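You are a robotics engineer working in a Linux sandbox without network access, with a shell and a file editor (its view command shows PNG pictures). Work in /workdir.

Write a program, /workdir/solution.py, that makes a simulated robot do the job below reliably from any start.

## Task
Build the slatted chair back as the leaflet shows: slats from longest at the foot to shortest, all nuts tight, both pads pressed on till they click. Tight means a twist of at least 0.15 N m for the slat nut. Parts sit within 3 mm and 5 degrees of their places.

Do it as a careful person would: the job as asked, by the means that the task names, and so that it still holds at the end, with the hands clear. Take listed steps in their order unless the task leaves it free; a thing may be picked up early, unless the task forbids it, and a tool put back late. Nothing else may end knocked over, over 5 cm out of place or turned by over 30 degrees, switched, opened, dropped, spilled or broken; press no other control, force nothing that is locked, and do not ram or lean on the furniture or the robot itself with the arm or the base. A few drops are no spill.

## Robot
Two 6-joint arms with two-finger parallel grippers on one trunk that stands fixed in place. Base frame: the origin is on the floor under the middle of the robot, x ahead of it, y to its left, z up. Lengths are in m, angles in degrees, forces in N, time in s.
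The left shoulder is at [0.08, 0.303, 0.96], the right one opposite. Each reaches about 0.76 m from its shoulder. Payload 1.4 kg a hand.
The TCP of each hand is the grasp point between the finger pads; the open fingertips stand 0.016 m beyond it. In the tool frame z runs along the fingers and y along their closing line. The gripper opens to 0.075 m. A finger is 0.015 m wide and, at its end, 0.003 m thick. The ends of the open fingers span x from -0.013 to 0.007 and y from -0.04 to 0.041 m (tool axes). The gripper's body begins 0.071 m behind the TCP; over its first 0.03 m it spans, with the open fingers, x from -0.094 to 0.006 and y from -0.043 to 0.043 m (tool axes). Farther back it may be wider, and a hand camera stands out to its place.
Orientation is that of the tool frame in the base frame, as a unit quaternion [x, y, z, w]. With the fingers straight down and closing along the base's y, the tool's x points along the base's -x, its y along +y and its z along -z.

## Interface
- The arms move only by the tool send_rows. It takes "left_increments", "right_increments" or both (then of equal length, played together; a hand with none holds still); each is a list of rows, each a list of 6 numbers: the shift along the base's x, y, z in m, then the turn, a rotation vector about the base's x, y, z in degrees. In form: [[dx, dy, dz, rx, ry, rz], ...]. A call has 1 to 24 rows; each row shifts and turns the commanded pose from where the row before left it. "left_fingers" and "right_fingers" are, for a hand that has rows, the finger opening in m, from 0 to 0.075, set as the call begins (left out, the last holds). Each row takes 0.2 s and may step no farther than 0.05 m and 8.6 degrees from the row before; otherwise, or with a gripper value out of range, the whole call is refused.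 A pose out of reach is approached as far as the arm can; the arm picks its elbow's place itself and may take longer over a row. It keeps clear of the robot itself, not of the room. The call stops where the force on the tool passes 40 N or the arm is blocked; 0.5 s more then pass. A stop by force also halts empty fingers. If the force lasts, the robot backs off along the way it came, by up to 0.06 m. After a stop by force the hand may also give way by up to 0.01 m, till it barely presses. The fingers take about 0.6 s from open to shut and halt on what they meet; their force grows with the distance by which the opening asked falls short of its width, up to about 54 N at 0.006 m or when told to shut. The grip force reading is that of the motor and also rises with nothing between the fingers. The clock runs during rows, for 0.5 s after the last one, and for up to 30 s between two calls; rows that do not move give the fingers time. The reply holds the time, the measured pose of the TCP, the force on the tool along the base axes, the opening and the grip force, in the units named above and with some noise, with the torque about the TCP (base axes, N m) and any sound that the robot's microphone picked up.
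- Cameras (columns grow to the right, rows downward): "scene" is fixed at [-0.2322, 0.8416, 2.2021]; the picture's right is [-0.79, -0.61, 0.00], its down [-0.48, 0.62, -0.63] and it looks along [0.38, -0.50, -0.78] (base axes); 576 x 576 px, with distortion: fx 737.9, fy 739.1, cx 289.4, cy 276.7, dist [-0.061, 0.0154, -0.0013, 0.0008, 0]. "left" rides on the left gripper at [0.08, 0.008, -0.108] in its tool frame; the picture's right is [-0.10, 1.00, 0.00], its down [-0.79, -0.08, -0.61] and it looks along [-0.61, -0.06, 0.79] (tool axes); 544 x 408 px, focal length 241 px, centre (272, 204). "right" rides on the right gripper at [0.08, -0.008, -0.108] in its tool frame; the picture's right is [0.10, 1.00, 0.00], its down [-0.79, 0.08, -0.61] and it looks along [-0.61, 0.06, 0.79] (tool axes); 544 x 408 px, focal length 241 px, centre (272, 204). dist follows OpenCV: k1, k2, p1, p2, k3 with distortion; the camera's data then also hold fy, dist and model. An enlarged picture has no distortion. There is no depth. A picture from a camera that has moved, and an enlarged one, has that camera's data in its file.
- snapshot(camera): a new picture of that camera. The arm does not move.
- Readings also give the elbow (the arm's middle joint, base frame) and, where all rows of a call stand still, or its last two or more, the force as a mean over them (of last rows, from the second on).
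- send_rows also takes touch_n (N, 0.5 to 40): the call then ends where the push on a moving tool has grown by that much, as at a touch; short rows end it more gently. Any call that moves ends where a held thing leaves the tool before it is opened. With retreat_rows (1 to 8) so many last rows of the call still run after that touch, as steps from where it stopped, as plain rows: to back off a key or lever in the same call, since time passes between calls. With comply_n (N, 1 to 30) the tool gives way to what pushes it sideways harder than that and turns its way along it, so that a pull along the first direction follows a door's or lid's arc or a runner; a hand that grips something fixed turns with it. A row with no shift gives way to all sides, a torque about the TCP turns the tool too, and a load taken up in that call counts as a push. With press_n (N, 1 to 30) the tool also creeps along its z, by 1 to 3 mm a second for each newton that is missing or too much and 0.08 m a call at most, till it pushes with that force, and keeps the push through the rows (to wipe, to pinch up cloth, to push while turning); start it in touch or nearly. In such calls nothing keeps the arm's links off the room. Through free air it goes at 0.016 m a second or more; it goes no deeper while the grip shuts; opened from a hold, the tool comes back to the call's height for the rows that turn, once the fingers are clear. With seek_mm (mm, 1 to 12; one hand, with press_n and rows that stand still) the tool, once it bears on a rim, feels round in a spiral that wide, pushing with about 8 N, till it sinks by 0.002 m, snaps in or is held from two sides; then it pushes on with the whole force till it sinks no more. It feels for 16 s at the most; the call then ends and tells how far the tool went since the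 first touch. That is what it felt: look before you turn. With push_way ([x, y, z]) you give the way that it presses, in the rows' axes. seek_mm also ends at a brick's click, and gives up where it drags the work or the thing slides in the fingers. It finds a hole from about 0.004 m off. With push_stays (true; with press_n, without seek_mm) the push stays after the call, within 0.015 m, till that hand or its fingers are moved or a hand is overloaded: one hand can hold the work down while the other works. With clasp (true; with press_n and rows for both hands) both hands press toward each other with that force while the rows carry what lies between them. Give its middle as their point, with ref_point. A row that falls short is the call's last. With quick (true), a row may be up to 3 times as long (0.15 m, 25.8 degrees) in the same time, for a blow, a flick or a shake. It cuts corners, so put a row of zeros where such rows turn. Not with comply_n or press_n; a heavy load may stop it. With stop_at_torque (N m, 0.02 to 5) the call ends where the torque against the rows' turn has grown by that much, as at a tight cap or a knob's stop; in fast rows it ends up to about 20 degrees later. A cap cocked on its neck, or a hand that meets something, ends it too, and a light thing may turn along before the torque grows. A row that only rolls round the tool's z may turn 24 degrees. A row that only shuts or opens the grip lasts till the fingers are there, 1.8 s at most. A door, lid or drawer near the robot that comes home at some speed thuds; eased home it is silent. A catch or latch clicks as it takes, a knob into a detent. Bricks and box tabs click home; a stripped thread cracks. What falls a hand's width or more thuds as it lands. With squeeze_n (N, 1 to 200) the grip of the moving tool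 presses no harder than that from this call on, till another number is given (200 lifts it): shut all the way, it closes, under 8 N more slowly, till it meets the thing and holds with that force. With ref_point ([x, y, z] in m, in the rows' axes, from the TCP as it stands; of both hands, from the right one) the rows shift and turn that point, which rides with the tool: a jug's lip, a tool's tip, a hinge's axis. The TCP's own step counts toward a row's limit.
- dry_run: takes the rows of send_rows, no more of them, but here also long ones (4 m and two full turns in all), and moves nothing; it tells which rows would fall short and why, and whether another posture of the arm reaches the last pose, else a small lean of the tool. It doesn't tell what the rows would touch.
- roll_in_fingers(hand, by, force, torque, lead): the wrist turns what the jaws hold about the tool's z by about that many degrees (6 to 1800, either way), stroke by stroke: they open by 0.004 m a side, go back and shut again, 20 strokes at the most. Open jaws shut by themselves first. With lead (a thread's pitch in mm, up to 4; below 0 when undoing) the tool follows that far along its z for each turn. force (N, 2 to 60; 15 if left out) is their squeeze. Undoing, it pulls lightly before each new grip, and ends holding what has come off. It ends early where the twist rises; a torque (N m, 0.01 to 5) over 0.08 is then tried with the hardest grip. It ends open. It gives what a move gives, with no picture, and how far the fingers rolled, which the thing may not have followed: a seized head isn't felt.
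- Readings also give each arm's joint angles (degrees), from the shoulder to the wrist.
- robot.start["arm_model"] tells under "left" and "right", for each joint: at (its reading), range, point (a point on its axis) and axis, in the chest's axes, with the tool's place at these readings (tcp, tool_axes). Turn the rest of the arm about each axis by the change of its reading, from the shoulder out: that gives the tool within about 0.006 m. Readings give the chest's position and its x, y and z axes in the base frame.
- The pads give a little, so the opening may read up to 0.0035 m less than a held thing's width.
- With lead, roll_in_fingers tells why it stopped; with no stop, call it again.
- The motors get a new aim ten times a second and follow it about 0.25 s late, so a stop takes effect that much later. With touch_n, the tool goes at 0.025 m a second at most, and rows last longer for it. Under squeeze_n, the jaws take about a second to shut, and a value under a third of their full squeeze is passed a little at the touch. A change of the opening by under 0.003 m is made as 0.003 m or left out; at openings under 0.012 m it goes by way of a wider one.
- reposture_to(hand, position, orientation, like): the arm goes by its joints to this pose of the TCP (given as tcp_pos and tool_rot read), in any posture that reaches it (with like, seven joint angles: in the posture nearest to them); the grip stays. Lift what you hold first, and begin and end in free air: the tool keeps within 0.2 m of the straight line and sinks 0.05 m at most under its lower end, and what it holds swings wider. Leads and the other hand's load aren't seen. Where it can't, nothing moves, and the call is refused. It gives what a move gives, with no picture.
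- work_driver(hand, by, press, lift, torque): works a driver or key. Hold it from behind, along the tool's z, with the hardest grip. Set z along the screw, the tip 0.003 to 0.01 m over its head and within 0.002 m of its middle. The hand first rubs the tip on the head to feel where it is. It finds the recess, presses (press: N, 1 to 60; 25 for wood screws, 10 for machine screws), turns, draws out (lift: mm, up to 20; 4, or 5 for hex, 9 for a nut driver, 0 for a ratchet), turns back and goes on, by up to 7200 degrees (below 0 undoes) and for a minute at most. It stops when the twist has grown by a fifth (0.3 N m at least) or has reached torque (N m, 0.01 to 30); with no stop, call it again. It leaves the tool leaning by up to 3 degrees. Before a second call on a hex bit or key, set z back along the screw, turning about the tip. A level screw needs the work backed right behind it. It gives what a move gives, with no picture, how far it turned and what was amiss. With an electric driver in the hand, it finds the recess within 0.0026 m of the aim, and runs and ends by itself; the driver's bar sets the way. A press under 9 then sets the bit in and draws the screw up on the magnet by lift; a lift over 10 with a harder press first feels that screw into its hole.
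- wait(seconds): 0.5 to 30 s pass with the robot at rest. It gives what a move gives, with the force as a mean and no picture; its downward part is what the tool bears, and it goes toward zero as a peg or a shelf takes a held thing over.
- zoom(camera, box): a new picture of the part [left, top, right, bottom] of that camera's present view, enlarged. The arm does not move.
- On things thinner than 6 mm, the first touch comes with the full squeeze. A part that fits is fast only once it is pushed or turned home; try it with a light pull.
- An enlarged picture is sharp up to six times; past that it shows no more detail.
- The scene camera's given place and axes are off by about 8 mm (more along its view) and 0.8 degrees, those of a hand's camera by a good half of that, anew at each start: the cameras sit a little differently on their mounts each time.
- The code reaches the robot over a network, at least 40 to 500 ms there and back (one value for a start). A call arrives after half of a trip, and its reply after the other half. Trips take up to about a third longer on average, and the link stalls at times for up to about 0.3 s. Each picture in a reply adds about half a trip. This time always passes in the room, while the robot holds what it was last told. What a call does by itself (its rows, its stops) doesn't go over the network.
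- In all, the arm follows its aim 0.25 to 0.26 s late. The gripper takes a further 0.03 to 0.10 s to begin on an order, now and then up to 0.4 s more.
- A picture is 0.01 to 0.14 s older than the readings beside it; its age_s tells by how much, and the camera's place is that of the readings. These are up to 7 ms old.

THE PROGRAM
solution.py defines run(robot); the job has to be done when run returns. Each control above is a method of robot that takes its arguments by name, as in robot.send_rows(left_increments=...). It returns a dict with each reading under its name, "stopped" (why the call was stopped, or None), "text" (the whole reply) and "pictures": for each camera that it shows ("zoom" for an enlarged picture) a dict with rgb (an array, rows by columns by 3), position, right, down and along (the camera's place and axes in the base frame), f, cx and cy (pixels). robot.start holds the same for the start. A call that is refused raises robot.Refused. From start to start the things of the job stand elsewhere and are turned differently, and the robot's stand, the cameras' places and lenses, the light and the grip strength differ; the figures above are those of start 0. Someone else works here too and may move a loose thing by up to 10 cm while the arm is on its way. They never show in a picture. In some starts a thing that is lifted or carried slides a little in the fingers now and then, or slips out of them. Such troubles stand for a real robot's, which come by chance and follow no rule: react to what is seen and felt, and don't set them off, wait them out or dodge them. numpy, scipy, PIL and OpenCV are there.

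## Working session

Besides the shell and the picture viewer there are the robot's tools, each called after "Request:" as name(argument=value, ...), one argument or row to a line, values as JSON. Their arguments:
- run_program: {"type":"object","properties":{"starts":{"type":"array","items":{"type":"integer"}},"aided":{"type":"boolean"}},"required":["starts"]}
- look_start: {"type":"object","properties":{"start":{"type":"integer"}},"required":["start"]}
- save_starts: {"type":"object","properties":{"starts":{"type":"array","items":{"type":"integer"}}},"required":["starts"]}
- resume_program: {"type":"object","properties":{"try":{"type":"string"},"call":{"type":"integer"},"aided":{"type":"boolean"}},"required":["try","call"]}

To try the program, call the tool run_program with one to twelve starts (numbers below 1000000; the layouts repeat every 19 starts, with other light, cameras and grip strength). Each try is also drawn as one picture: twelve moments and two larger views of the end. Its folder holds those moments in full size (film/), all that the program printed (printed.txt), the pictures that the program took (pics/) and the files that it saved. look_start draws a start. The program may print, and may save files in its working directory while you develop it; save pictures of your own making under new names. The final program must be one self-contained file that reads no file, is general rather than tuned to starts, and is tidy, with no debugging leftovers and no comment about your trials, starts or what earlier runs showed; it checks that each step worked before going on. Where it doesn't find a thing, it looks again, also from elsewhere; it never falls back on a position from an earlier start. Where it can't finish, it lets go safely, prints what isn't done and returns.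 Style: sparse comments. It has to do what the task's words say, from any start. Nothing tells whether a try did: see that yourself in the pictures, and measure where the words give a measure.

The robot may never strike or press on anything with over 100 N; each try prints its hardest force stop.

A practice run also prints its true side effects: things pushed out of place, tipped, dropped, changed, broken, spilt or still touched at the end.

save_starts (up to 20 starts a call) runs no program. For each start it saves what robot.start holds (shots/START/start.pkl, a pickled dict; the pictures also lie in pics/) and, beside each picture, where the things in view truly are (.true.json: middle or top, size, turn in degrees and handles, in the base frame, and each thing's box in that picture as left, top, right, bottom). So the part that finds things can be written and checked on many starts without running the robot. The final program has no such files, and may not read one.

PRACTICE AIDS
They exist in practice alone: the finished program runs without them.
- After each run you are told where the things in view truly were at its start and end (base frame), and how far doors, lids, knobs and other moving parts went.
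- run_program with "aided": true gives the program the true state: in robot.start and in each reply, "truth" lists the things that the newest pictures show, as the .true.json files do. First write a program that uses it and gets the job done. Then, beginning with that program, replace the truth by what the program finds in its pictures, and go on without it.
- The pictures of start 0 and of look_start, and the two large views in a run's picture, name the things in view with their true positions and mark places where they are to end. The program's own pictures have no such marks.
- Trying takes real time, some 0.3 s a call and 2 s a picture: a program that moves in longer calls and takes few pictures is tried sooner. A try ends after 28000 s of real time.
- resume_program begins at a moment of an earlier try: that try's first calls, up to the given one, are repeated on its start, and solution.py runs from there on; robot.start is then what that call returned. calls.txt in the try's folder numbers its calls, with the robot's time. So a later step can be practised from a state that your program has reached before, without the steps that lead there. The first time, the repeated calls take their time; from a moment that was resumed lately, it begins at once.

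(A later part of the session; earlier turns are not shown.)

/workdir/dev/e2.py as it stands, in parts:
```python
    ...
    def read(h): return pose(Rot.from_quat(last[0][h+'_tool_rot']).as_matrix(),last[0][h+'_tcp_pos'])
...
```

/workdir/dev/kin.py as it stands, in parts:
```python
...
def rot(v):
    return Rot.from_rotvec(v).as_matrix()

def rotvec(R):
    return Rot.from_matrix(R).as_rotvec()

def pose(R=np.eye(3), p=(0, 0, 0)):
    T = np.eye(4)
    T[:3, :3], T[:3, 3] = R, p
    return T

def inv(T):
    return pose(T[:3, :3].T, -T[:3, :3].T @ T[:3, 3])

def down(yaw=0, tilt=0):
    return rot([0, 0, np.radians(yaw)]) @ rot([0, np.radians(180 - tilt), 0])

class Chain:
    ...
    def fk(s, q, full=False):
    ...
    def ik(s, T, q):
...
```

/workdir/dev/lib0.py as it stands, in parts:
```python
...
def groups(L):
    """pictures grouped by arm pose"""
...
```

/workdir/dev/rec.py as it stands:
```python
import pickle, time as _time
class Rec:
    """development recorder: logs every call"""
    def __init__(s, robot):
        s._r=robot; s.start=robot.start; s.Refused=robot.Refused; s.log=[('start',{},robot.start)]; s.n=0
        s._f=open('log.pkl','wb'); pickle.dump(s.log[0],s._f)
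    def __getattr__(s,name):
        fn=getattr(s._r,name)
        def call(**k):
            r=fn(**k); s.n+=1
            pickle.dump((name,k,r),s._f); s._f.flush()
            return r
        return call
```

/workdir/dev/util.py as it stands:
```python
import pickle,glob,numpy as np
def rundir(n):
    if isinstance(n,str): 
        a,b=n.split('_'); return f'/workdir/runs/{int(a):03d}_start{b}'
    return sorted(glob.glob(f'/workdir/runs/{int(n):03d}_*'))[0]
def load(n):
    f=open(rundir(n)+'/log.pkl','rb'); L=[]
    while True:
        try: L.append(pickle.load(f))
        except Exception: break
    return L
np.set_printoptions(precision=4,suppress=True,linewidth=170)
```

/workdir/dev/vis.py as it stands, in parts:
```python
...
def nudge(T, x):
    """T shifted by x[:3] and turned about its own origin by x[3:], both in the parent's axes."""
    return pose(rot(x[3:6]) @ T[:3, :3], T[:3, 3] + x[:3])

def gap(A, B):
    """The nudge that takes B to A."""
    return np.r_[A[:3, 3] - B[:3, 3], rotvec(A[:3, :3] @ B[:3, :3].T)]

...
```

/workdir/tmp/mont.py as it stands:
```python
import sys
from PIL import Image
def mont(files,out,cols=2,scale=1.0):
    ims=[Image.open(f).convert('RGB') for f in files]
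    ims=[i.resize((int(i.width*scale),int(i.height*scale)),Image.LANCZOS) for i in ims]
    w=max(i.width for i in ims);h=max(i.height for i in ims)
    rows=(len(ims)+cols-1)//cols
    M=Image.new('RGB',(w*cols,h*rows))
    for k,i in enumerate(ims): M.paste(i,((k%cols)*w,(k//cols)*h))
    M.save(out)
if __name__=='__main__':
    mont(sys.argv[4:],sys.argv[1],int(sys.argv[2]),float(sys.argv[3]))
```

View /workdir/tmp/a.png

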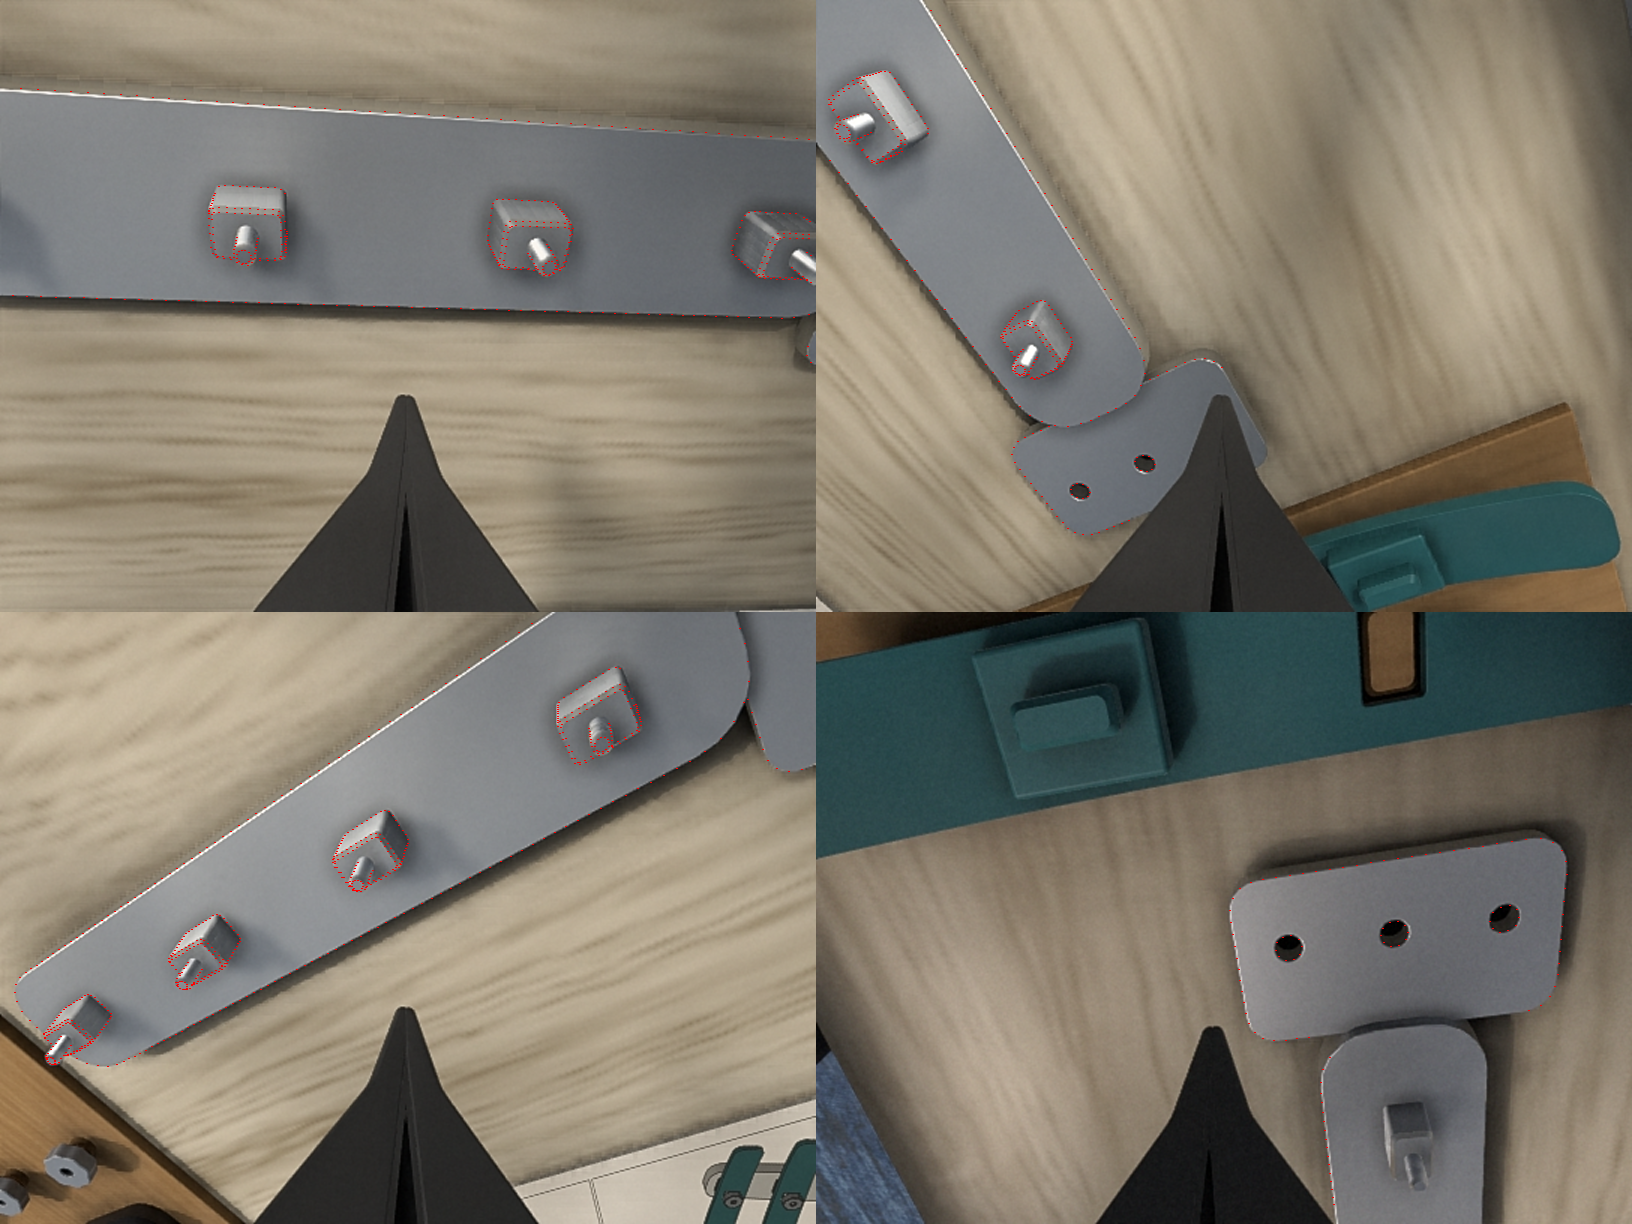

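```bash
cd /workdir
cat > dev/errfit2.py <<'EOF'
from lib0 import *
from scipy.optimize import least_squares
def mount(h):
    s=1 if h=='left' else -1
    R=Rot.from_matrix([[-.0975*s,-.787,-.6092],[.9952,-.077*s,-.0598*s],[0,-.6121,.7908]]).as_matrix()
    return pose(R,[.08,.008*s,-.108])
F=pickle.load(open('/workdir/tmp/spinefits.pkl','rb'))
for name,c in (('4_0',(.431,-.107)),('4_12',(.395,-.072))):
    L=load(name); G=groups(L); W=pose(rot([0,0,-np.pi/2]),[*c,.74])
    for h in('left','right'):
        ch=Chain(L[0][2],h); M=mount(h); D=[];prev=None
        for k,g in enumerate(G):
            if g['h']!=h: continue
            q,ok=ch.ik(g['views'][0].read@inv(M),np.radians(g['read'][h+'_joint angles'])[ch.used])
            sg=np.sign(q-prev) if prev is not None else np.zeros(6); prev=q
            f=[f for f in F if f[0]==name and f[1]==k]
            if f and f[0][4] and f[0][4]>.55 and f[0][5]>200:
                T,J,P,A=ch.fk(q,True)
                com=[(P[1]+P[2])/2,(P[2]+P[3])/2,(P[3]+P[4])/2,T[:3,3]+T[:3,:3]@[-.04,0,-.1]];ms=[1.4,1,.8,.8]
                tau=np.array([sum(m*np.cross(c_-P[j],[0,0,-9.8])@A[j] for b,(m,c_) in enumerate(zip(ms,com)) if (b+1>=j or b==3)) for j in range(6)])
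                Tc=W@inv(f[0][2]); Hh=f[0][3]
                D.append((q,sg,tau,f[0][2],Hh,np.linalg.cholesky(np.linalg.inv(np.linalg.inv(Hh)+np.diag([.0003]*3+[.001]*3)**2)).T))
        for mode in ('off','off+sag','off+sag+back','off+sag+gsign'):
            def res(x,raw=False):
                o=[]
                for q,sg,tau,T,Hh,Lc in D:
                    dq=x[:6]+('sag' in mode)*x[12:18]*tau*.1+('back' in mode)*x[18:24]*sg+('gsign' in mode)*x[18:24]*np.tanh(tau/.05)
                    C=ch.fk(q+dq)@M@pose(rot(x[9:12]),x[6:9]); e=gap(T,inv(C)@W)
                    o.append(gap(W@inv(T)@inv(M),C@inv(M)) if raw else Lc@e)
                return np.array(o) if raw else np.r_[np.ravel(o),x*20]
            s=least_squares(res,np.zeros(24),loss='soft_l1'); x=s.x; r=res(x,True)
            print(name,h,len(D),mode,'cost',round(s.cost),'med mm',(np.median(abs(r[:,:3]),0)*1e3).round(2),'deg',np.degrees(np.median(abs(r[:,3:]),0)).round(2))
            print('    dq',np.degrees(x[:6]).round(2),'cam',(x[6:9]*1e3).round(1),np.degrees(x[9:12]).round(2),'sag',np.degrees(x[12:18]*.1).round(2),'b',np.degrees(x[18:]).round(2))
EOF
python3 dev/errfit2.py
```

```text
4_0 left 35 off cost 275 med mm [0.68 0.72 0.55] deg [0.11 0.18 0.13]
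    dq [ 0.82  0.69 -0.17 -0.47  2.81 -0.41] cam [2.  1.4 1.6] [-0.1  -0.16  0.38] sag [0. 0. 0. 0. 0. 0.] b [0. 0. 0. 0. 0. 0.]
4_0 left 35 off+sag cost 255 med mm [0.65 0.67 0.47] deg [0.12 0.19 0.13]
    dq [ 0.84  0.57  0.2  -0.41  2.84 -0.4 ] cam [2.  0.1 2.9] [-0.14 -0.15  0.36] sag [-0.   -0.   -0.1   0.73  0.17 -0.  ] b [0. 0. 0. 0. 0. 0.]
4_0 left 35 off+sag+back cost 198 med mm [0.75 0.46 0.61] deg [0.12 0.19 0.09]
    dq [ 0.86  0.5  -0.82 -0.16  2.86 -0.39] cam [ 2.2 -0.3  2.8] [-0.18 -0.18  0.33] sag [-0.    0.02  0.04  0.46  0.06 -0.02] b [-0.09 -0.    0.05 -0.04 -0.1  -0.06]
4_0 left 35 off+sag+gsign cost 252 med mm [0.62 0.71 0.45] deg [0.12 0.19 0.13]
    dq [ 0.83  0.27  0.17 -0.6   2.83 -0.4 ] cam [1.9 0.1 3. ] [-0.14 -0.16  0.37] sag [-0.   -0.   -0.13  0.68  0.07 -0.  ] b [ 0.    0.27  0.17  0.22  0.03 -0.04]
4_0 right 40 off cost 604 med mm [0.93 1.69 1.3 ] deg [0.17 0.21 0.15]
    dq [-1.2   1.62 -0.87  1.18 -1.39 -0.67] cam [ -0.6   7.  -10.7] [-0.09  0.56 -0.4 ] sag [0. 0. 0. 0. 0. 0.] b [0. 0. 0. 0. 0. 0.]
4_0 right 40 off+sag cost 581 med mm [0.78 1.49 1.39] deg [0.16 0.27 0.16]
    dq [-1.24  1.63 -1.11  1.64 -1.41 -0.69] cam [-0.4  4.6 -8.7] [-0.17  0.57 -0.42] sag [-0.   -0.01 -0.08  1.25  0.31  0.  ] b [0. 0. 0. 0. 0. 0.]
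4_0 right 40 off+sag+back cost 474 med mm [0.68 1.19 1.27] deg [0.17 0.25 0.13]
    dq [-1.21  1.37 -0.57  1.95 -1.46 -0.69] cam [ 0.1  3.3 -7.4] [-0.2   0.5  -0.48] sag [ 0.    0.02 -0.24  1.5  -0.41  0.02] b [-0.17 -0.13 -0.09 -0.07 -0.15 -0.05]
4_0 right 40 off+sag+gsign cost 549 med mm [0.73 1.44 1.38] deg [0.15 0.23 0.15]
    dq [-1.25  0.78 -0.8   1.62 -1.39 -0.7 ] cam [-0.2  4.  -8.3] [-0.17  0.56 -0.44] sag [-0.   -0.01  0.    1.04 -3.81  0.  ] b [ 0.    0.78 -0.8   0.17  0.5   0.02]
4_12 left 32 off cost 317 med mm [0.86 0.89 1.04] deg [0.21 0.22 0.09]
    dq [-0.51  1.99 -1.36  1.74  0.78 -1.07] cam [ 0.6  8.2 -0.5] [-0.07 -0.85  0.65] sag [0. 0. 0. 0. 0. 0.] b [0. 0. 0. 0. 0. 0.]
4_12 left 32 off+sag cost 286 med mm [0.9  0.73 0.87] deg [0.21 0.24 0.08]
    dq [-0.5   2.14 -1.23  1.76  0.75 -1.06] cam [0.5 6.4 0.6] [-0.16 -0.81  0.67] sag [-0.   -0.02 -0.08  0.94  0.01  0.  ] b [0. 0. 0. 0. 0. 0.]
4_12 left 32 off+sag+back cost 206 med mm [0.6  0.64 0.75] deg [0.15 0.27 0.08]
    dq [-0.55  1.56 -1.76  2.16  0.75 -1.07] cam [0.2 4.9 2.3] [-0.3  -0.74  0.73] sag [-0.    0.03 -0.04  1.15 -0.35  0.  ] b [-0.11 -0.11 -0.   -0.06 -0.2  -0.1 ]
4_12 left 32 off+sag+gsign cost 276 med mm [0.72 0.71 0.97] deg [0.22 0.23 0.09]
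    dq [-0.51  1.1  -0.26  1.26  0.77 -1.07] cam [0.4 6.9 0. ] [-0.12 -0.84  0.66] sag [ 0.   -0.02 -0.21  0.66  0.24 -0.  ] b [-0.    1.1  -0.26  0.52 -0.08  0.01]
4_12 right 33 off cost 544 med mm [0.98 1.72 1.28] deg [0.23 0.27 0.19]
    dq [-0.94  1.93 -2.09  2.84 -0.35 -1.57] cam [-1.8 -0.2  1.7] [ 0.25  0.58 -1.44] sag [0. 0. 0. 0. 0. 0.] b [0. 0. 0. 0. 0. 0.]
4_12 right 33 off+sag cost 485 med mm [1.06 1.92 1.11] deg [0.21 0.29 0.19]
    dq [-1.04  2.15 -2.27  3.33 -0.45 -1.61] cam [-1.6 -3.2  4.1] [ 0.05  0.57 -1.5 ] sag [-0.   -0.02 -0.15  2.28  1.17 -0.01] b [0. 0. 0. 0. 0. 0.]
4_12 right 33 off+sag+back cost 419 med mm [0.71 1.49 0.98] deg [0.22 0.27 0.16]
    dq [-0.98  2.09 -2.5   3.24 -0.46 -1.57] cam [-0.9 -3.1  4.1] [ 0.09  0.5  -1.53] sag [-0.   -0.01 -0.09  2.2   0.15  0.  ] b [-0.16 -0.07 -0.06 -0.06 -0.18 -0.05]
4_12 right 33 off+sag+gsign cost 473 med mm [0.97 2.1  1.16] deg [0.22 0.28 0.18]
    dq [-1.09  0.97 -1.24  3.52 -0.48 -1.64] cam [-1.2 -4.3  5.5] [ 0.04  0.56 -1.55] sag [-0.   -0.01 -0.14  2.44 -0.17 -0.  ] b [ 0.    0.97 -1.24  0.07  0.25 -0.75]
```

```bash
cd /workdir; cat > dev/errfit3.py <<'EOF'
from lib0 import *
from scipy.optimize import least_squares
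def mount(h):
    s=1 if h=='left' else -1
    R=Rot.from_matrix([[-.0975*s,-.787,-.6092],[.9952,-.077*s,-.0598*s],[0,-.6121,.7908]]).as_matrix()
    return pose(R,[.08,.008*s,-.108])
F=pickle.load(open('/workdir/tmp/spinefits.pkl','rb'))
for name,c in (('4_0',(.431,-.107)),('4_12',(.395,-.072))):
    L=load(name); G=groups(L); W=pose(rot([0,0,-np.pi/2]),[*c,.74])
    for h in('left','right'):
        ch=Chain(L[0][2],h); M=mount(h); D=[];prev=None
        for k,g in enumerate(G):
            if g['h']!=h: continue
            q,ok=ch.ik(g['views'][0].read@inv(M),np.radians(g['read'][h+'_joint angles'])[ch.used])
            sg=np.sign(q-prev) if prev is not None else np.zeros(6); prev=q
            f=[f for f in F if f[0]==name and f[1]==k]
            if f and f[0][4] and f[0][4]>.55 and f[0][5]>200:
                T,J,P,A=ch.fk(q,True)
                com=[(P[1]+P[2])/2,(P[2]+P[3])/2,(P[3]+P[4])/2,T[:3,3]+T[:3,:3]@[-.04,0,-.1]];ms=[1.4,1,.8,.8]
                tau=np.array([sum(m*np.cross(c_-P[j],[0,0,-9.8])@A[j] for b,(m,c_) in enumerate(zip(ms,com)) if (b+1>=j or b==3)) for j in range(6)])
                Tc=W@inv(f[0][2]); Hh=f[0][3]
                D.append((q,sg,tau,f[0][2],Hh,np.linalg.cholesky(np.linalg.inv(np.linalg.inv(Hh)+np.diag([.0003]*3+[.001]*3)**2)).T))
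        qm=np.mean([d[0] for d in D],0)
        for mode in ('back','back base','back gain','back base gain','back base gain sag','back base gain sin2'):
            def res(x,raw=False):
                o=[]
                for q,sg,tau,T,Hh,Lc in D:
                    dq=x[:6]+('sag' in mode)*x[12:18]*tau*.1+('back' in mode)*x[18:24]*sg+('gain' in mode)*x[30:36]*(q-qm)+('sin2' in mode)*x[36:42]*(q-qm)**2
                    C=ch.fk(q+dq)@M@pose(rot(x[9:12]),x[6:9]); W2=nudge(W,x[24:30]*('base' in mode)); e=gap(T,inv(C)@W2)
                    o.append(gap(W2@inv(T)@inv(M),C@inv(M)) if raw else Lc@e)
                return np.array(o) if raw else np.r_[np.ravel(o),x*20]
            s=least_squares(res,np.zeros(42),loss='soft_l1'); x=s.x; r=res(x,True)
            print(name,h,len(D),mode,'cost',round(s.cost),'med mm',(np.median(abs(r[:,:3]),0)*1e3).round(2),'deg',np.degrees(np.median(abs(r[:,3:]),0)).round(2))
            if mode in('back gain','back base gain sin2'):print('    dq',np.degrees(x[:6]).round(2),'cam',(x[6:9]*1e3).round(1),np.degrees(x[9:12]).round(2),'b',np.degrees(x[18:24]).round(2),'\n    base',(x[24:27]*1e3).round(1),np.degrees(x[27:30]).round(2),'gain',x[30:36].round(3),x[36:].round(3))
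EOF
python3 dev/errfit3.py
```

```text
4_0 left 35 back cost 210 med mm [0.63 0.58 0.56] deg [0.13 0.23 0.08]
4_0 left 35 back base cost 153 med mm [0.34 0.41 0.33] deg [0.1  0.14 0.09]
4_0 left 35 back gain cost 190 med mm [0.57 0.33 0.55] deg [0.13 0.19 0.07]
    dq [ 0.89  0.77 -1.    0.42  2.91 -0.37] cam [ 2.4 -1.3  3.3] [-0.27 -0.2   0.29] b [-0.08  0.    0.05 -0.02 -0.08 -0.1 ] 
    base [ 0.  0. -0.] [ 0.  0. -0.] gain [-0.006  0.004  0.001 -0.01  -0.007  0.001] [0. 0. 0. 0. 0. 0.]
4_0 left 35 back base gain cost 145 med mm [0.35 0.34 0.45] deg [0.08 0.12 0.08]
4_0 left 35 back base gain sag cost 143 med mm [0.42 0.34 0.39] deg [0.07 0.13 0.08]
4_0 left 35 back base gain sin2 cost 137 med mm [0.39 0.34 0.35] deg [0.1  0.15 0.07]
    dq [ 0.33  0.02  0.21  0.43  2.58 -0.49] cam [ 3.1 -0.8  2.8] [-0.23 -0.36  0.3 ] b [-0.1  -0.02  0.03 -0.01 -0.07 -0.07] 
    base [-2.5  6.3  0.4] [-0.03  0.75  0.25] gain [ 0.005  0.004 -0.005 -0.013 -0.008  0.001] [-0.001 -0.022  0.007 -0.014 -0.007 -0.   ]
4_0 right 40 back cost 501 med mm [0.84 1.23 1.18] deg [0.14 0.23 0.12]
4_0 right 40 back base cost 204 med mm [0.64 0.57 0.42] deg [0.13 0.18 0.11]
4_0 right 40 back gain cost 448 med mm [0.88 0.97 1.21] deg [0.2  0.32 0.21]
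    dq [-1.19  1.75 -1.78  2.14 -1.49 -0.67] cam [-0.   3.8 -8.7] [-0.23  0.49 -0.46] b [-0.13 -0.12 -0.06 -0.06 -0.16 -0.04] 
    base [-0.  0.  0.] [-0. -0. -0.] gain [-0.01  -0.01  -0.009 -0.024  0.01  -0.001] [0. 0. 0. 0. 0. 0.]
4_0 right 40 back base gain cost 188 med mm [0.54 0.39 0.38] deg [0.1  0.2  0.09]
4_0 right 40 back base gain sag cost 183 med mm [0.44 0.43 0.44] deg [0.1  0.19 0.09]
4_0 right 40 back base gain sin2 cost 180 med mm [0.54 0.46 0.38] deg [0.09 0.2  0.1 ]
    dq [-0.4  -0.02  1.12  1.69 -2.17 -0.35] cam [ 0.4  5.1 -8.8] [-0.06  0.32 -0.2 ] b [-0.14 -0.09 -0.03 -0.05 -0.13 -0.07] 
    base [-16.    3.4  -0.7] [0.38 1.25 0.16] gain [ 0.007  0.012 -0.001 -0.011 -0.001  0.001] [-0.006 -0.008  0.005 -0.011  0.015 -0.001]
4_12 left 32 back cost 239 med mm [0.58 0.65 0.77] deg [0.19 0.3  0.08]
4_12 left 32 back base cost 139 med mm [0.5  0.6  0.45] deg [0.14 0.21 0.07]
4_12 left 32 back gain cost 212 med mm [0.59 0.56 0.76] deg [0.19 0.26 0.09]
    dq [-0.49  2.21 -1.95  2.23  0.78 -1.02] cam [ 0.3  6.3 -0.3] [-0.27 -0.76  0.66] b [-0.11 -0.1   0.02 -0.01 -0.22 -0.11] 
    base [ 0. -0. -0.] [ 0. -0. -0.] gain [-0.007 -0.002 -0.003 -0.01   0.012  0.   ] [0. 0. 0. 0. 0. 0.]
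4_12 left 32 back base gain cost 130 med mm [0.37 0.51 0.47] deg [0.13 0.26 0.07]
4_12 left 32 back base gain sag cost 125 med mm [0.43 0.49 0.41] deg [0.12 0.25 0.07]
4_12 left 32 back base gain sin2 cost 123 med mm [0.53 0.41 0.38] deg [0.12 0.25 0.06]
    dq [-0.15  1.21 -0.44  2.51  0.28 -0.8 ] cam [-0.2  5.7  0.3] [-0.32 -0.69  0.46] b [-0.1  -0.07  0.06  0.04 -0.16 -0.05] 
    base [-11.3   2.   -1.1] [0.   1.18 0.04] gain [ 0.003  0.001 -0.006 -0.013 -0.005 -0.   ] [ 0.003 -0.012  0.007 -0.012 -0.01   0.001]
4_12 right 33 back cost 468 med mm [0.83 1.39 1.14] deg [0.21 0.33 0.15]
4_12 right 33 back base cost 204 med mm [0.45 0.83 0.71] deg [0.11 0.24 0.15]
4_12 right 33 back gain cost 392 med mm [1.15 0.94 1.14] deg [0.31 0.28 0.26]
    dq [-0.87  2.32 -2.77  3.38 -0.41 -1.48] cam [-1.4 -1.6  2. ] [ 0.06  0.5  -1.42] b [-0.13 -0.07 -0.05 -0.07 -0.14  0.01] 
    base [-0. -0. -0.] [0. 0. 0.] gain [-0.018 -0.025 -0.018 -0.039 -0.003 -0.004] [0. 0. 0. 0. 0. 0.]
4_12 right 33 back base gain cost 180 med mm [0.62 0.72 0.71] deg [0.16 0.24 0.15]
4_12 right 33 back base gain sag cost 178 med mm [0.58 0.66 0.72] deg [0.17 0.24 0.15]
4_12 right 33 back base gain sin2 cost 176 med mm [0.59 0.71 0.72] deg [0.16 0.25 0.14]
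    dq [-0.27 -0.43  0.8   2.95 -0.79 -1.25] cam [-1.8  0.3 -0.1] [ 0.13  0.5  -1.13] b [-0.13 -0.06 -0.03 -0.04 -0.1  -0.08] 
    base [-17.2  -2.4   3.5] [0.21 0.82 0.1 ] gain [ 0.007  0.012 -0.005 -0.019 -0.003  0.001] [-0.003 -0.001  0.002 -0.002  0.021 -0.001]
```

```bash
cd /workdir
cat > dev/e3.py <<'EOF'
def run(robot):
    robot=Rec(robot); last=[robot.start]
    rng=np.random.default_rng(2)
    def read(h): return pose(Rot.from_quat(last[0][h+'_tool_rot']).as_matrix(),last[0][h+'_tcp_pos'])
    cmd={h:read(h) for h in('left','right')}
    def go(h,T,still=5,**k):
        d=T[:3,3]-cmd[h][:3,3]; w=np.degrees(rotvec(T[:3,:3]@cmd[h][:3,:3].T))
        n=min(24-still,int(max(np.linalg.norm(d)/0.04,np.linalg.norm(w)/8))+1)
        last[0]=robot.send_rows(**{h+'_increments':[(np.r_[d,w]/n).tolist()]*n+[[0]*6]*still},**k); cmd[h]=T
    def zoomat(h,P,w):
        T=read(h); s=1 if h=='left' else -1
        C=T@pose(Rot.from_matrix([[-.0975*s,-.787,-.6092],[.9952,-.077*s,-.0598*s],[0,-.6121,.7908]]).as_matrix(),[.08,.008*s,-.108])
        c=(np.array(P)-C[:3,3])@C[:3,:3]; u,v=241*c[:2]/c[2]+[272,204]
        u=np.clip(u,w/2,544-w/2); v=np.clip(v,w*3/8,408-w*3/8)
        robot.zoom(camera=h,box=[int(u-w/2),int(v-w*3/8),int(u+w/2),int(v+w*3/8)])
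    tr=robot.start['truth']; sp=[t for t in tr if t['name']=='backrest spine'][0]['centre']
    def first(n,k=0): return np.array([t for t in tr if t['name']==n][k]['centre'])
    for h,sg in(('right',-1),('left',1)):
        ch=Chain(robot.start,h); q=ch.at
        go(h,pose(down(),[sp[0]-.16,sp[1]+sg*.1,.93]))
        go(h,pose(down(),[sp[0]-.14,sp[1]+sg*.1,.82]))
        for w in (.075,.055,.04,.026,.012,0):
            go(h,cmd[h],**{h+'_fingers':w}); robot.snapshot(camera=h); robot.zoom(camera=h,box=[188,150,356,276])
        for j in range(6):
            q0,_=ch.ik(cmd[h],q)
            for a in list(np.arange(.4,2.1,.4))+list(np.arange(1.6,-2.1,-.4))+[-1.6,-1.2,-.8,-.4,0]:
                go(h,ch.fk(q0+np.radians(a)*np.eye(6)[j]),2)
        go(h,pose(down(),[sp[0]-.1,sp[1]+sg*.1,.90]))
        targets=[(first('rubber buffer',0),.06,10,130),(first('slat nut',1),.05,10,110),(first('lumbar pad',0),.07,10,200)] if h=='right' else [(first('extra long slat'),.1,10,400),(first('extra long slat')-[.07,0,0],.06,8,170),(first('short slat'),.1,7,400),(first('medium slat'),.1,7,400),(first('long slat'),.1,7,400)]
        for P,hz,n,w in targets:
            k=0
            for _ in range(3000):
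                R=down(rng.uniform(-110,110),rng.uniform(-15,25))
                p=P+[0,0,hz*rng.uniform(.8,1.2)]+np.r_[R[:2,0]*rng.uniform(-.05,0),0]
                T=pose(R,p); q2,ok=ch.ik(T,q)
                if not ok or q2[2]<np.radians(12) or abs(q2[5])>1.9 or np.linalg.norm(rotvec(R@cmd[h][:3,:3].T))>2.0: continue
                q=q2;k+=1
                go(h,T)
                if h=='left': robot.snapshot(camera=h)
                zoomat(h,P,w)
                if k==n: break
        go(h,pose(down(),[.3,sg*.4,.96]))
EOF
cat dev/rec.py dev/kin.py dev/e3.py > solution.py
```

```text
(no output)
```

Request:
run_program(
  starts=[12],
  aided=true,
)

```text
start 12: the program ran to its end; ended at 577 s after 461 calls; force stops 0; side effects: none; picture: runs/005_start12/film.png
truly, at the start (base frame, m): backrest spine middle [0.395, -0.072, 0.764], turned -90.0 degrees; rubber buffer middle [0.312, -0.371, 0.746], turned 12.0 degrees; extra long slat middle [0.395, 0.163, 0.778], turned -90.0 degrees; rubber buffer middle [0.346, -0.312, 0.746], turned 100.0 degrees; long slat middle [0.395, 0.373, 0.774], turned -90.0 degrees; rubber buffer middle [0.352, -0.433, 0.752], turned 17.0 degrees; medium slat middle [0.395, 0.303, 0.772], turned -90.0 degrees; rubber buffer middle [0.395, -0.503, 0.755], turned -90.0 degrees; short slat middle [0.395, 0.233, 0.769], turned -90.0 degrees; slat nut middle [0.458, -0.311, 0.762], turned -90.0 degrees; slat nut middle [0.458, -0.375, 0.762], turned -90.0 degrees; slat nut middle [0.458, -0.439, 0.762], turned -90.0 degrees; slat nut middle [0.458, -0.503, 0.762], turned -90.0 degrees; lumbar pad middle [0.532, -0.347, 0.763], turned 0.0 degrees; lumbar pad middle [0.532, -0.467, 0.763], turned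 0.0 degrees; slat board middle [0.395, 0.268, 0.753], turned -90.0 degrees
truly, at the end (base frame, m): backrest spine middle [0.395, -0.072, 0.764], turned -90.0 degrees; rubber buffer middle [0.312, -0.371, 0.746], turned 12.0 degrees; extra long slat middle [0.395, 0.163, 0.778], turned -90.0 degrees; rubber buffer middle [0.346, -0.312, 0.746], turned 100.0 degrees; long slat middle [0.395, 0.373, 0.774], turned -90.0 degrees; rubber buffer middle [0.352, -0.433, 0.752], turned 17.0 degrees; medium slat middle [0.395, 0.303, 0.772], turned -90.0 degrees; rubber buffer middle [0.395, -0.503, 0.755], turned -90.0 degrees; short slat middle [0.395, 0.233, 0.769], turned -90.0 degrees; slat nut middle [0.458, -0.311, 0.762], turned -90.0 degrees; slat nut middle [0.458, -0.375, 0.762], turned -90.0 degrees; slat nut middle [0.458, -0.439, 0.762], turned -90.0 degrees; slat nut middle [0.458, -0.503, 0.762], turned -90.0 degrees; lumbar pad middle [0.532, -0.347, 0.763], turned 0.0 degrees; lumbar pad middle [0.532, -0.467, 0.763], turned 0.0 degrees; slat board middle [0.395, 0.268, 0.753], turned -90.0 degrees
```

```bash
cd /workdir; cat > tmp/f.py <<'EOF'
import sys; sys.path.insert(0,'/workdir/dev')
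from lib0 import *
L=load(5); st=L[0][2]
def read(r,h): return pose(Rot.from_quat(r[h+'_tool_rot']).as_matrix(),r[h+'_tcp_pos'])
for h in('right','left'):
    ch=Chain(st,h); cmd=read(st,h); D=[]
    for n,k,r in L:
        if n=='send_rows' and h+'_increments' in k:
            for row in k[h+'_increments']: cmd=nudge(cmd,np.r_[row[:3],np.radians(row[3:])])
            q=np.radians(r[h+'_joint angles'])[ch.used]; qc,_=ch.ik(cmd,q)
            J=ch.fk(q,True)[1]; F=np.r_[r.get(h+'_mean force',r[h+'_ft_force']),r[h+'_torque']]
            D.append((len(k[h+'_increments']),np.degrees(qc-q),J.T@F))
    S=[d for d in D if d[0]==3]
    for j in range(6):
        A=S[20*j:20*j+20]
        print(h,j,' '.join('%5.2f'%a[1][j] for a in A)); print('   tau ',' '.join('%5.2f'%a[2][j] for a in A))
    B=np.array([d[1] for d in D if d[0]>8]); print(np.percentile(B,[5,25,75,95],axis=0).round(2))
EOF
python3 tmp/f.py; P=runs/005_start12/pics; python3 tmp/mont.py tmp/a.png 3 1 $(ls $P/*_zoom.png | sed -n '1p;4p;6p;8p;12p;18p;22p;28p;33p')
```

```text
right 0 -0.03 -0.03  0.07  0.17  0.17 -0.13 -0.23 -0.43 -0.83 -0.33 -0.43 -0.33 -0.13 -0.23 -0.33 -0.03  0.27  0.47  0.57  0.47
   tau   0.06 -0.02 -0.08 -0.03 -0.13  0.08  0.18  0.11  0.02 -0.04  0.08  0.11  0.11  0.00  0.11  0.05 -0.07 -0.12 -0.09 -0.14
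right 1  0.60  0.50  0.50  0.60  0.40 -0.00 -0.30 -0.70 -1.00 -1.40 -0.90 -1.00 -1.10 -1.30 -1.20 -0.80 -0.40 -0.00  0.30  0.50
   tau   0.10  0.12  0.07  0.07  0.16  0.11  0.24  0.15 -0.01  0.06 -0.04 -0.01 -0.00  0.10  0.07 -0.01 -0.02 -0.01  0.05  0.14
right 2  0.24  0.44  0.24  0.24  0.64  0.24 -0.16 -0.56 -0.66 -0.76 -0.66 -0.76 -0.46 -0.86 -0.56 -0.16  0.14  0.34  0.24  0.54
   tau  -0.05 -0.45 -0.31  0.06 -0.09  0.18  0.31  0.52  0.55  0.50  0.70  0.61  0.45  0.52  0.52 -0.27 -0.28 -0.22 -0.54 -0.19
right 3  0.47  0.57  0.57  0.77  0.77  0.37 -0.03 -0.23 -0.23 -0.33 -0.13 -0.13 -0.53 -0.53 -0.93 -0.43 -0.13  0.17  0.27  0.37
   tau  -0.28 -0.26 -0.22 -0.27 -0.07 -0.08  0.04  0.12 -0.10  0.02 -0.11 -0.01  0.23  0.13  0.11  0.05 -0.12 -0.17  0.07 -0.12
right 4  0.49  0.19  0.59  0.39  0.29 -0.01 -0.31 -0.71 -0.81 -0.91 -0.71 -0.71 -0.71 -0.71 -0.81 -0.41 -0.11  0.19  0.59  0.39
   tau  -0.05 -0.01 -0.04  0.01 -0.04 -0.05  0.05  0.06 -0.02  0.04  0.02  0.06  0.04  0.01  0.02  0.03 -0.01  0.00  0.06 -0.05
right 5  0.27  0.47  0.27  0.57  0.27 -0.03 -0.43 -0.83 -0.63 -0.83 -0.63 -0.73 -0.53 -0.83 -0.63 -0.13  0.17  0.57  0.27  0.27
   tau  -0.01 -0.03 -0.01 -0.05 -0.02 -0.02  0.01 -0.00  0.02  0.02  0.06  0.00  0.01  0.00  0.04  0.04 -0.02 -0.07 -0.01 -0.05
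[[-0.3  -2.02 -1.28 -0.59 -0.8  -0.76]
 [-0.12 -1.52 -0.73 -0.26 -0.64 -0.56]
 [ 0.32  0.6   0.58  0.8   0.51  0.44]
 [ 0.5   0.99  1.04  1.4   0.72  0.66]]
left 0  0.29  0.59  0.29  0.29  0.09 -0.11 -0.31 -0.41 -0.01 -0.41 -0.51 -0.31 -0.51 -0.11 -0.31 -0.01  0.19  0.29  0.09  0.19
   tau  -0.10  0.02 -0.17  0.00 -0.11  0.02  0.07  0.05  0.05 -0.05  0.12  0.18  0.15  0.03  0.13  0.06  0.02 -0.01 -0.14 -0.14
left 1  0.77  1.17  1.37  0.87  1.27  0.87  0.47  0.07 -0.33 -0.63 -1.03 -1.43 -1.33 -1.73 -1.33 -0.93 -0.63 -0.23  0.17  0.57
   tau  -0.30 -0.28 -0.20 -0.05 -0.27  0.08  0.08 -0.06  0.01 -0.01  0.10  0.00 -0.04  0.13  0.04  0.00  0.02  0.16 -0.19 -0.11
left 2  0.45  0.45  0.15  0.45  0.25 -0.15 -0.55 -0.95 -0.85 -0.55 -0.95 -1.05 -0.45 -0.85 -0.35  0.05  0.45  0.15  0.55  0.25
   tau  -0.09 -0.04 -0.35 -0.15 -0.29  0.18  0.46  0.48  0.64  0.59  0.63  0.34  0.89  0.51  0.68  0.21 -0.17 -0.23 -0.15 -0.03
left 3  0.37  0.07  0.57  0.57  0.77  0.27 -0.03 -0.23 -0.63 -0.73 -0.73 -0.53 -0.33 -0.73 -0.53 -0.23  0.27  0.57  0.37  0.77
   tau   0.04  0.24 -0.04 -0.10 -0.19 -0.07 -0.07 -0.18  0.11 -0.05 -0.11 -0.08 -0.14  0.02 -0.02  0.19 -0.09 -0.21  0.06 -0.13
left 4  0.19  0.49  0.39  0.79  0.59  0.19 -0.11 -0.41 -0.41 -0.71 -0.71 -0.71 -0.71 -0.71 -0.61 -0.21  0.09  0.39  0.29  0.69
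   tau   0.02 -0.04  0.05  0.02  0.02 -0.07  0.08 -0.01 -0.04  0.05  0.02 -0.07  0.02  0.01 -0.01 -0.02 -0.08 -0.01 -0.00 -0.02
left 5  0.29  0.69  0.49  0.39  0.79  0.39 -0.01 -0.31 -0.71 -0.81 -0.91 -0.61 -0.71 -0.51 -0.51 -0.21  0.19  0.29  0.69  0.69
   tau  -0.05 -0.05  0.00 -0.01 -0.02 -0.03 -0.06  0.01  0.01  0.00  0.03  0.02 -0.02  0.00  0.03  0.01  0.01 -0.04 -0.01 -0.06
[[-0.63 -1.42 -1.69 -0.49 -0.63 -1.08]
 [-0.43 -1.05 -1.14 -0.2  -0.5  -0.71]
 [-0.04  1.21  0.15  0.9   0.6   0.28]
 [ 0.17  1.59  0.49  1.25  0.78  0.41]]
```

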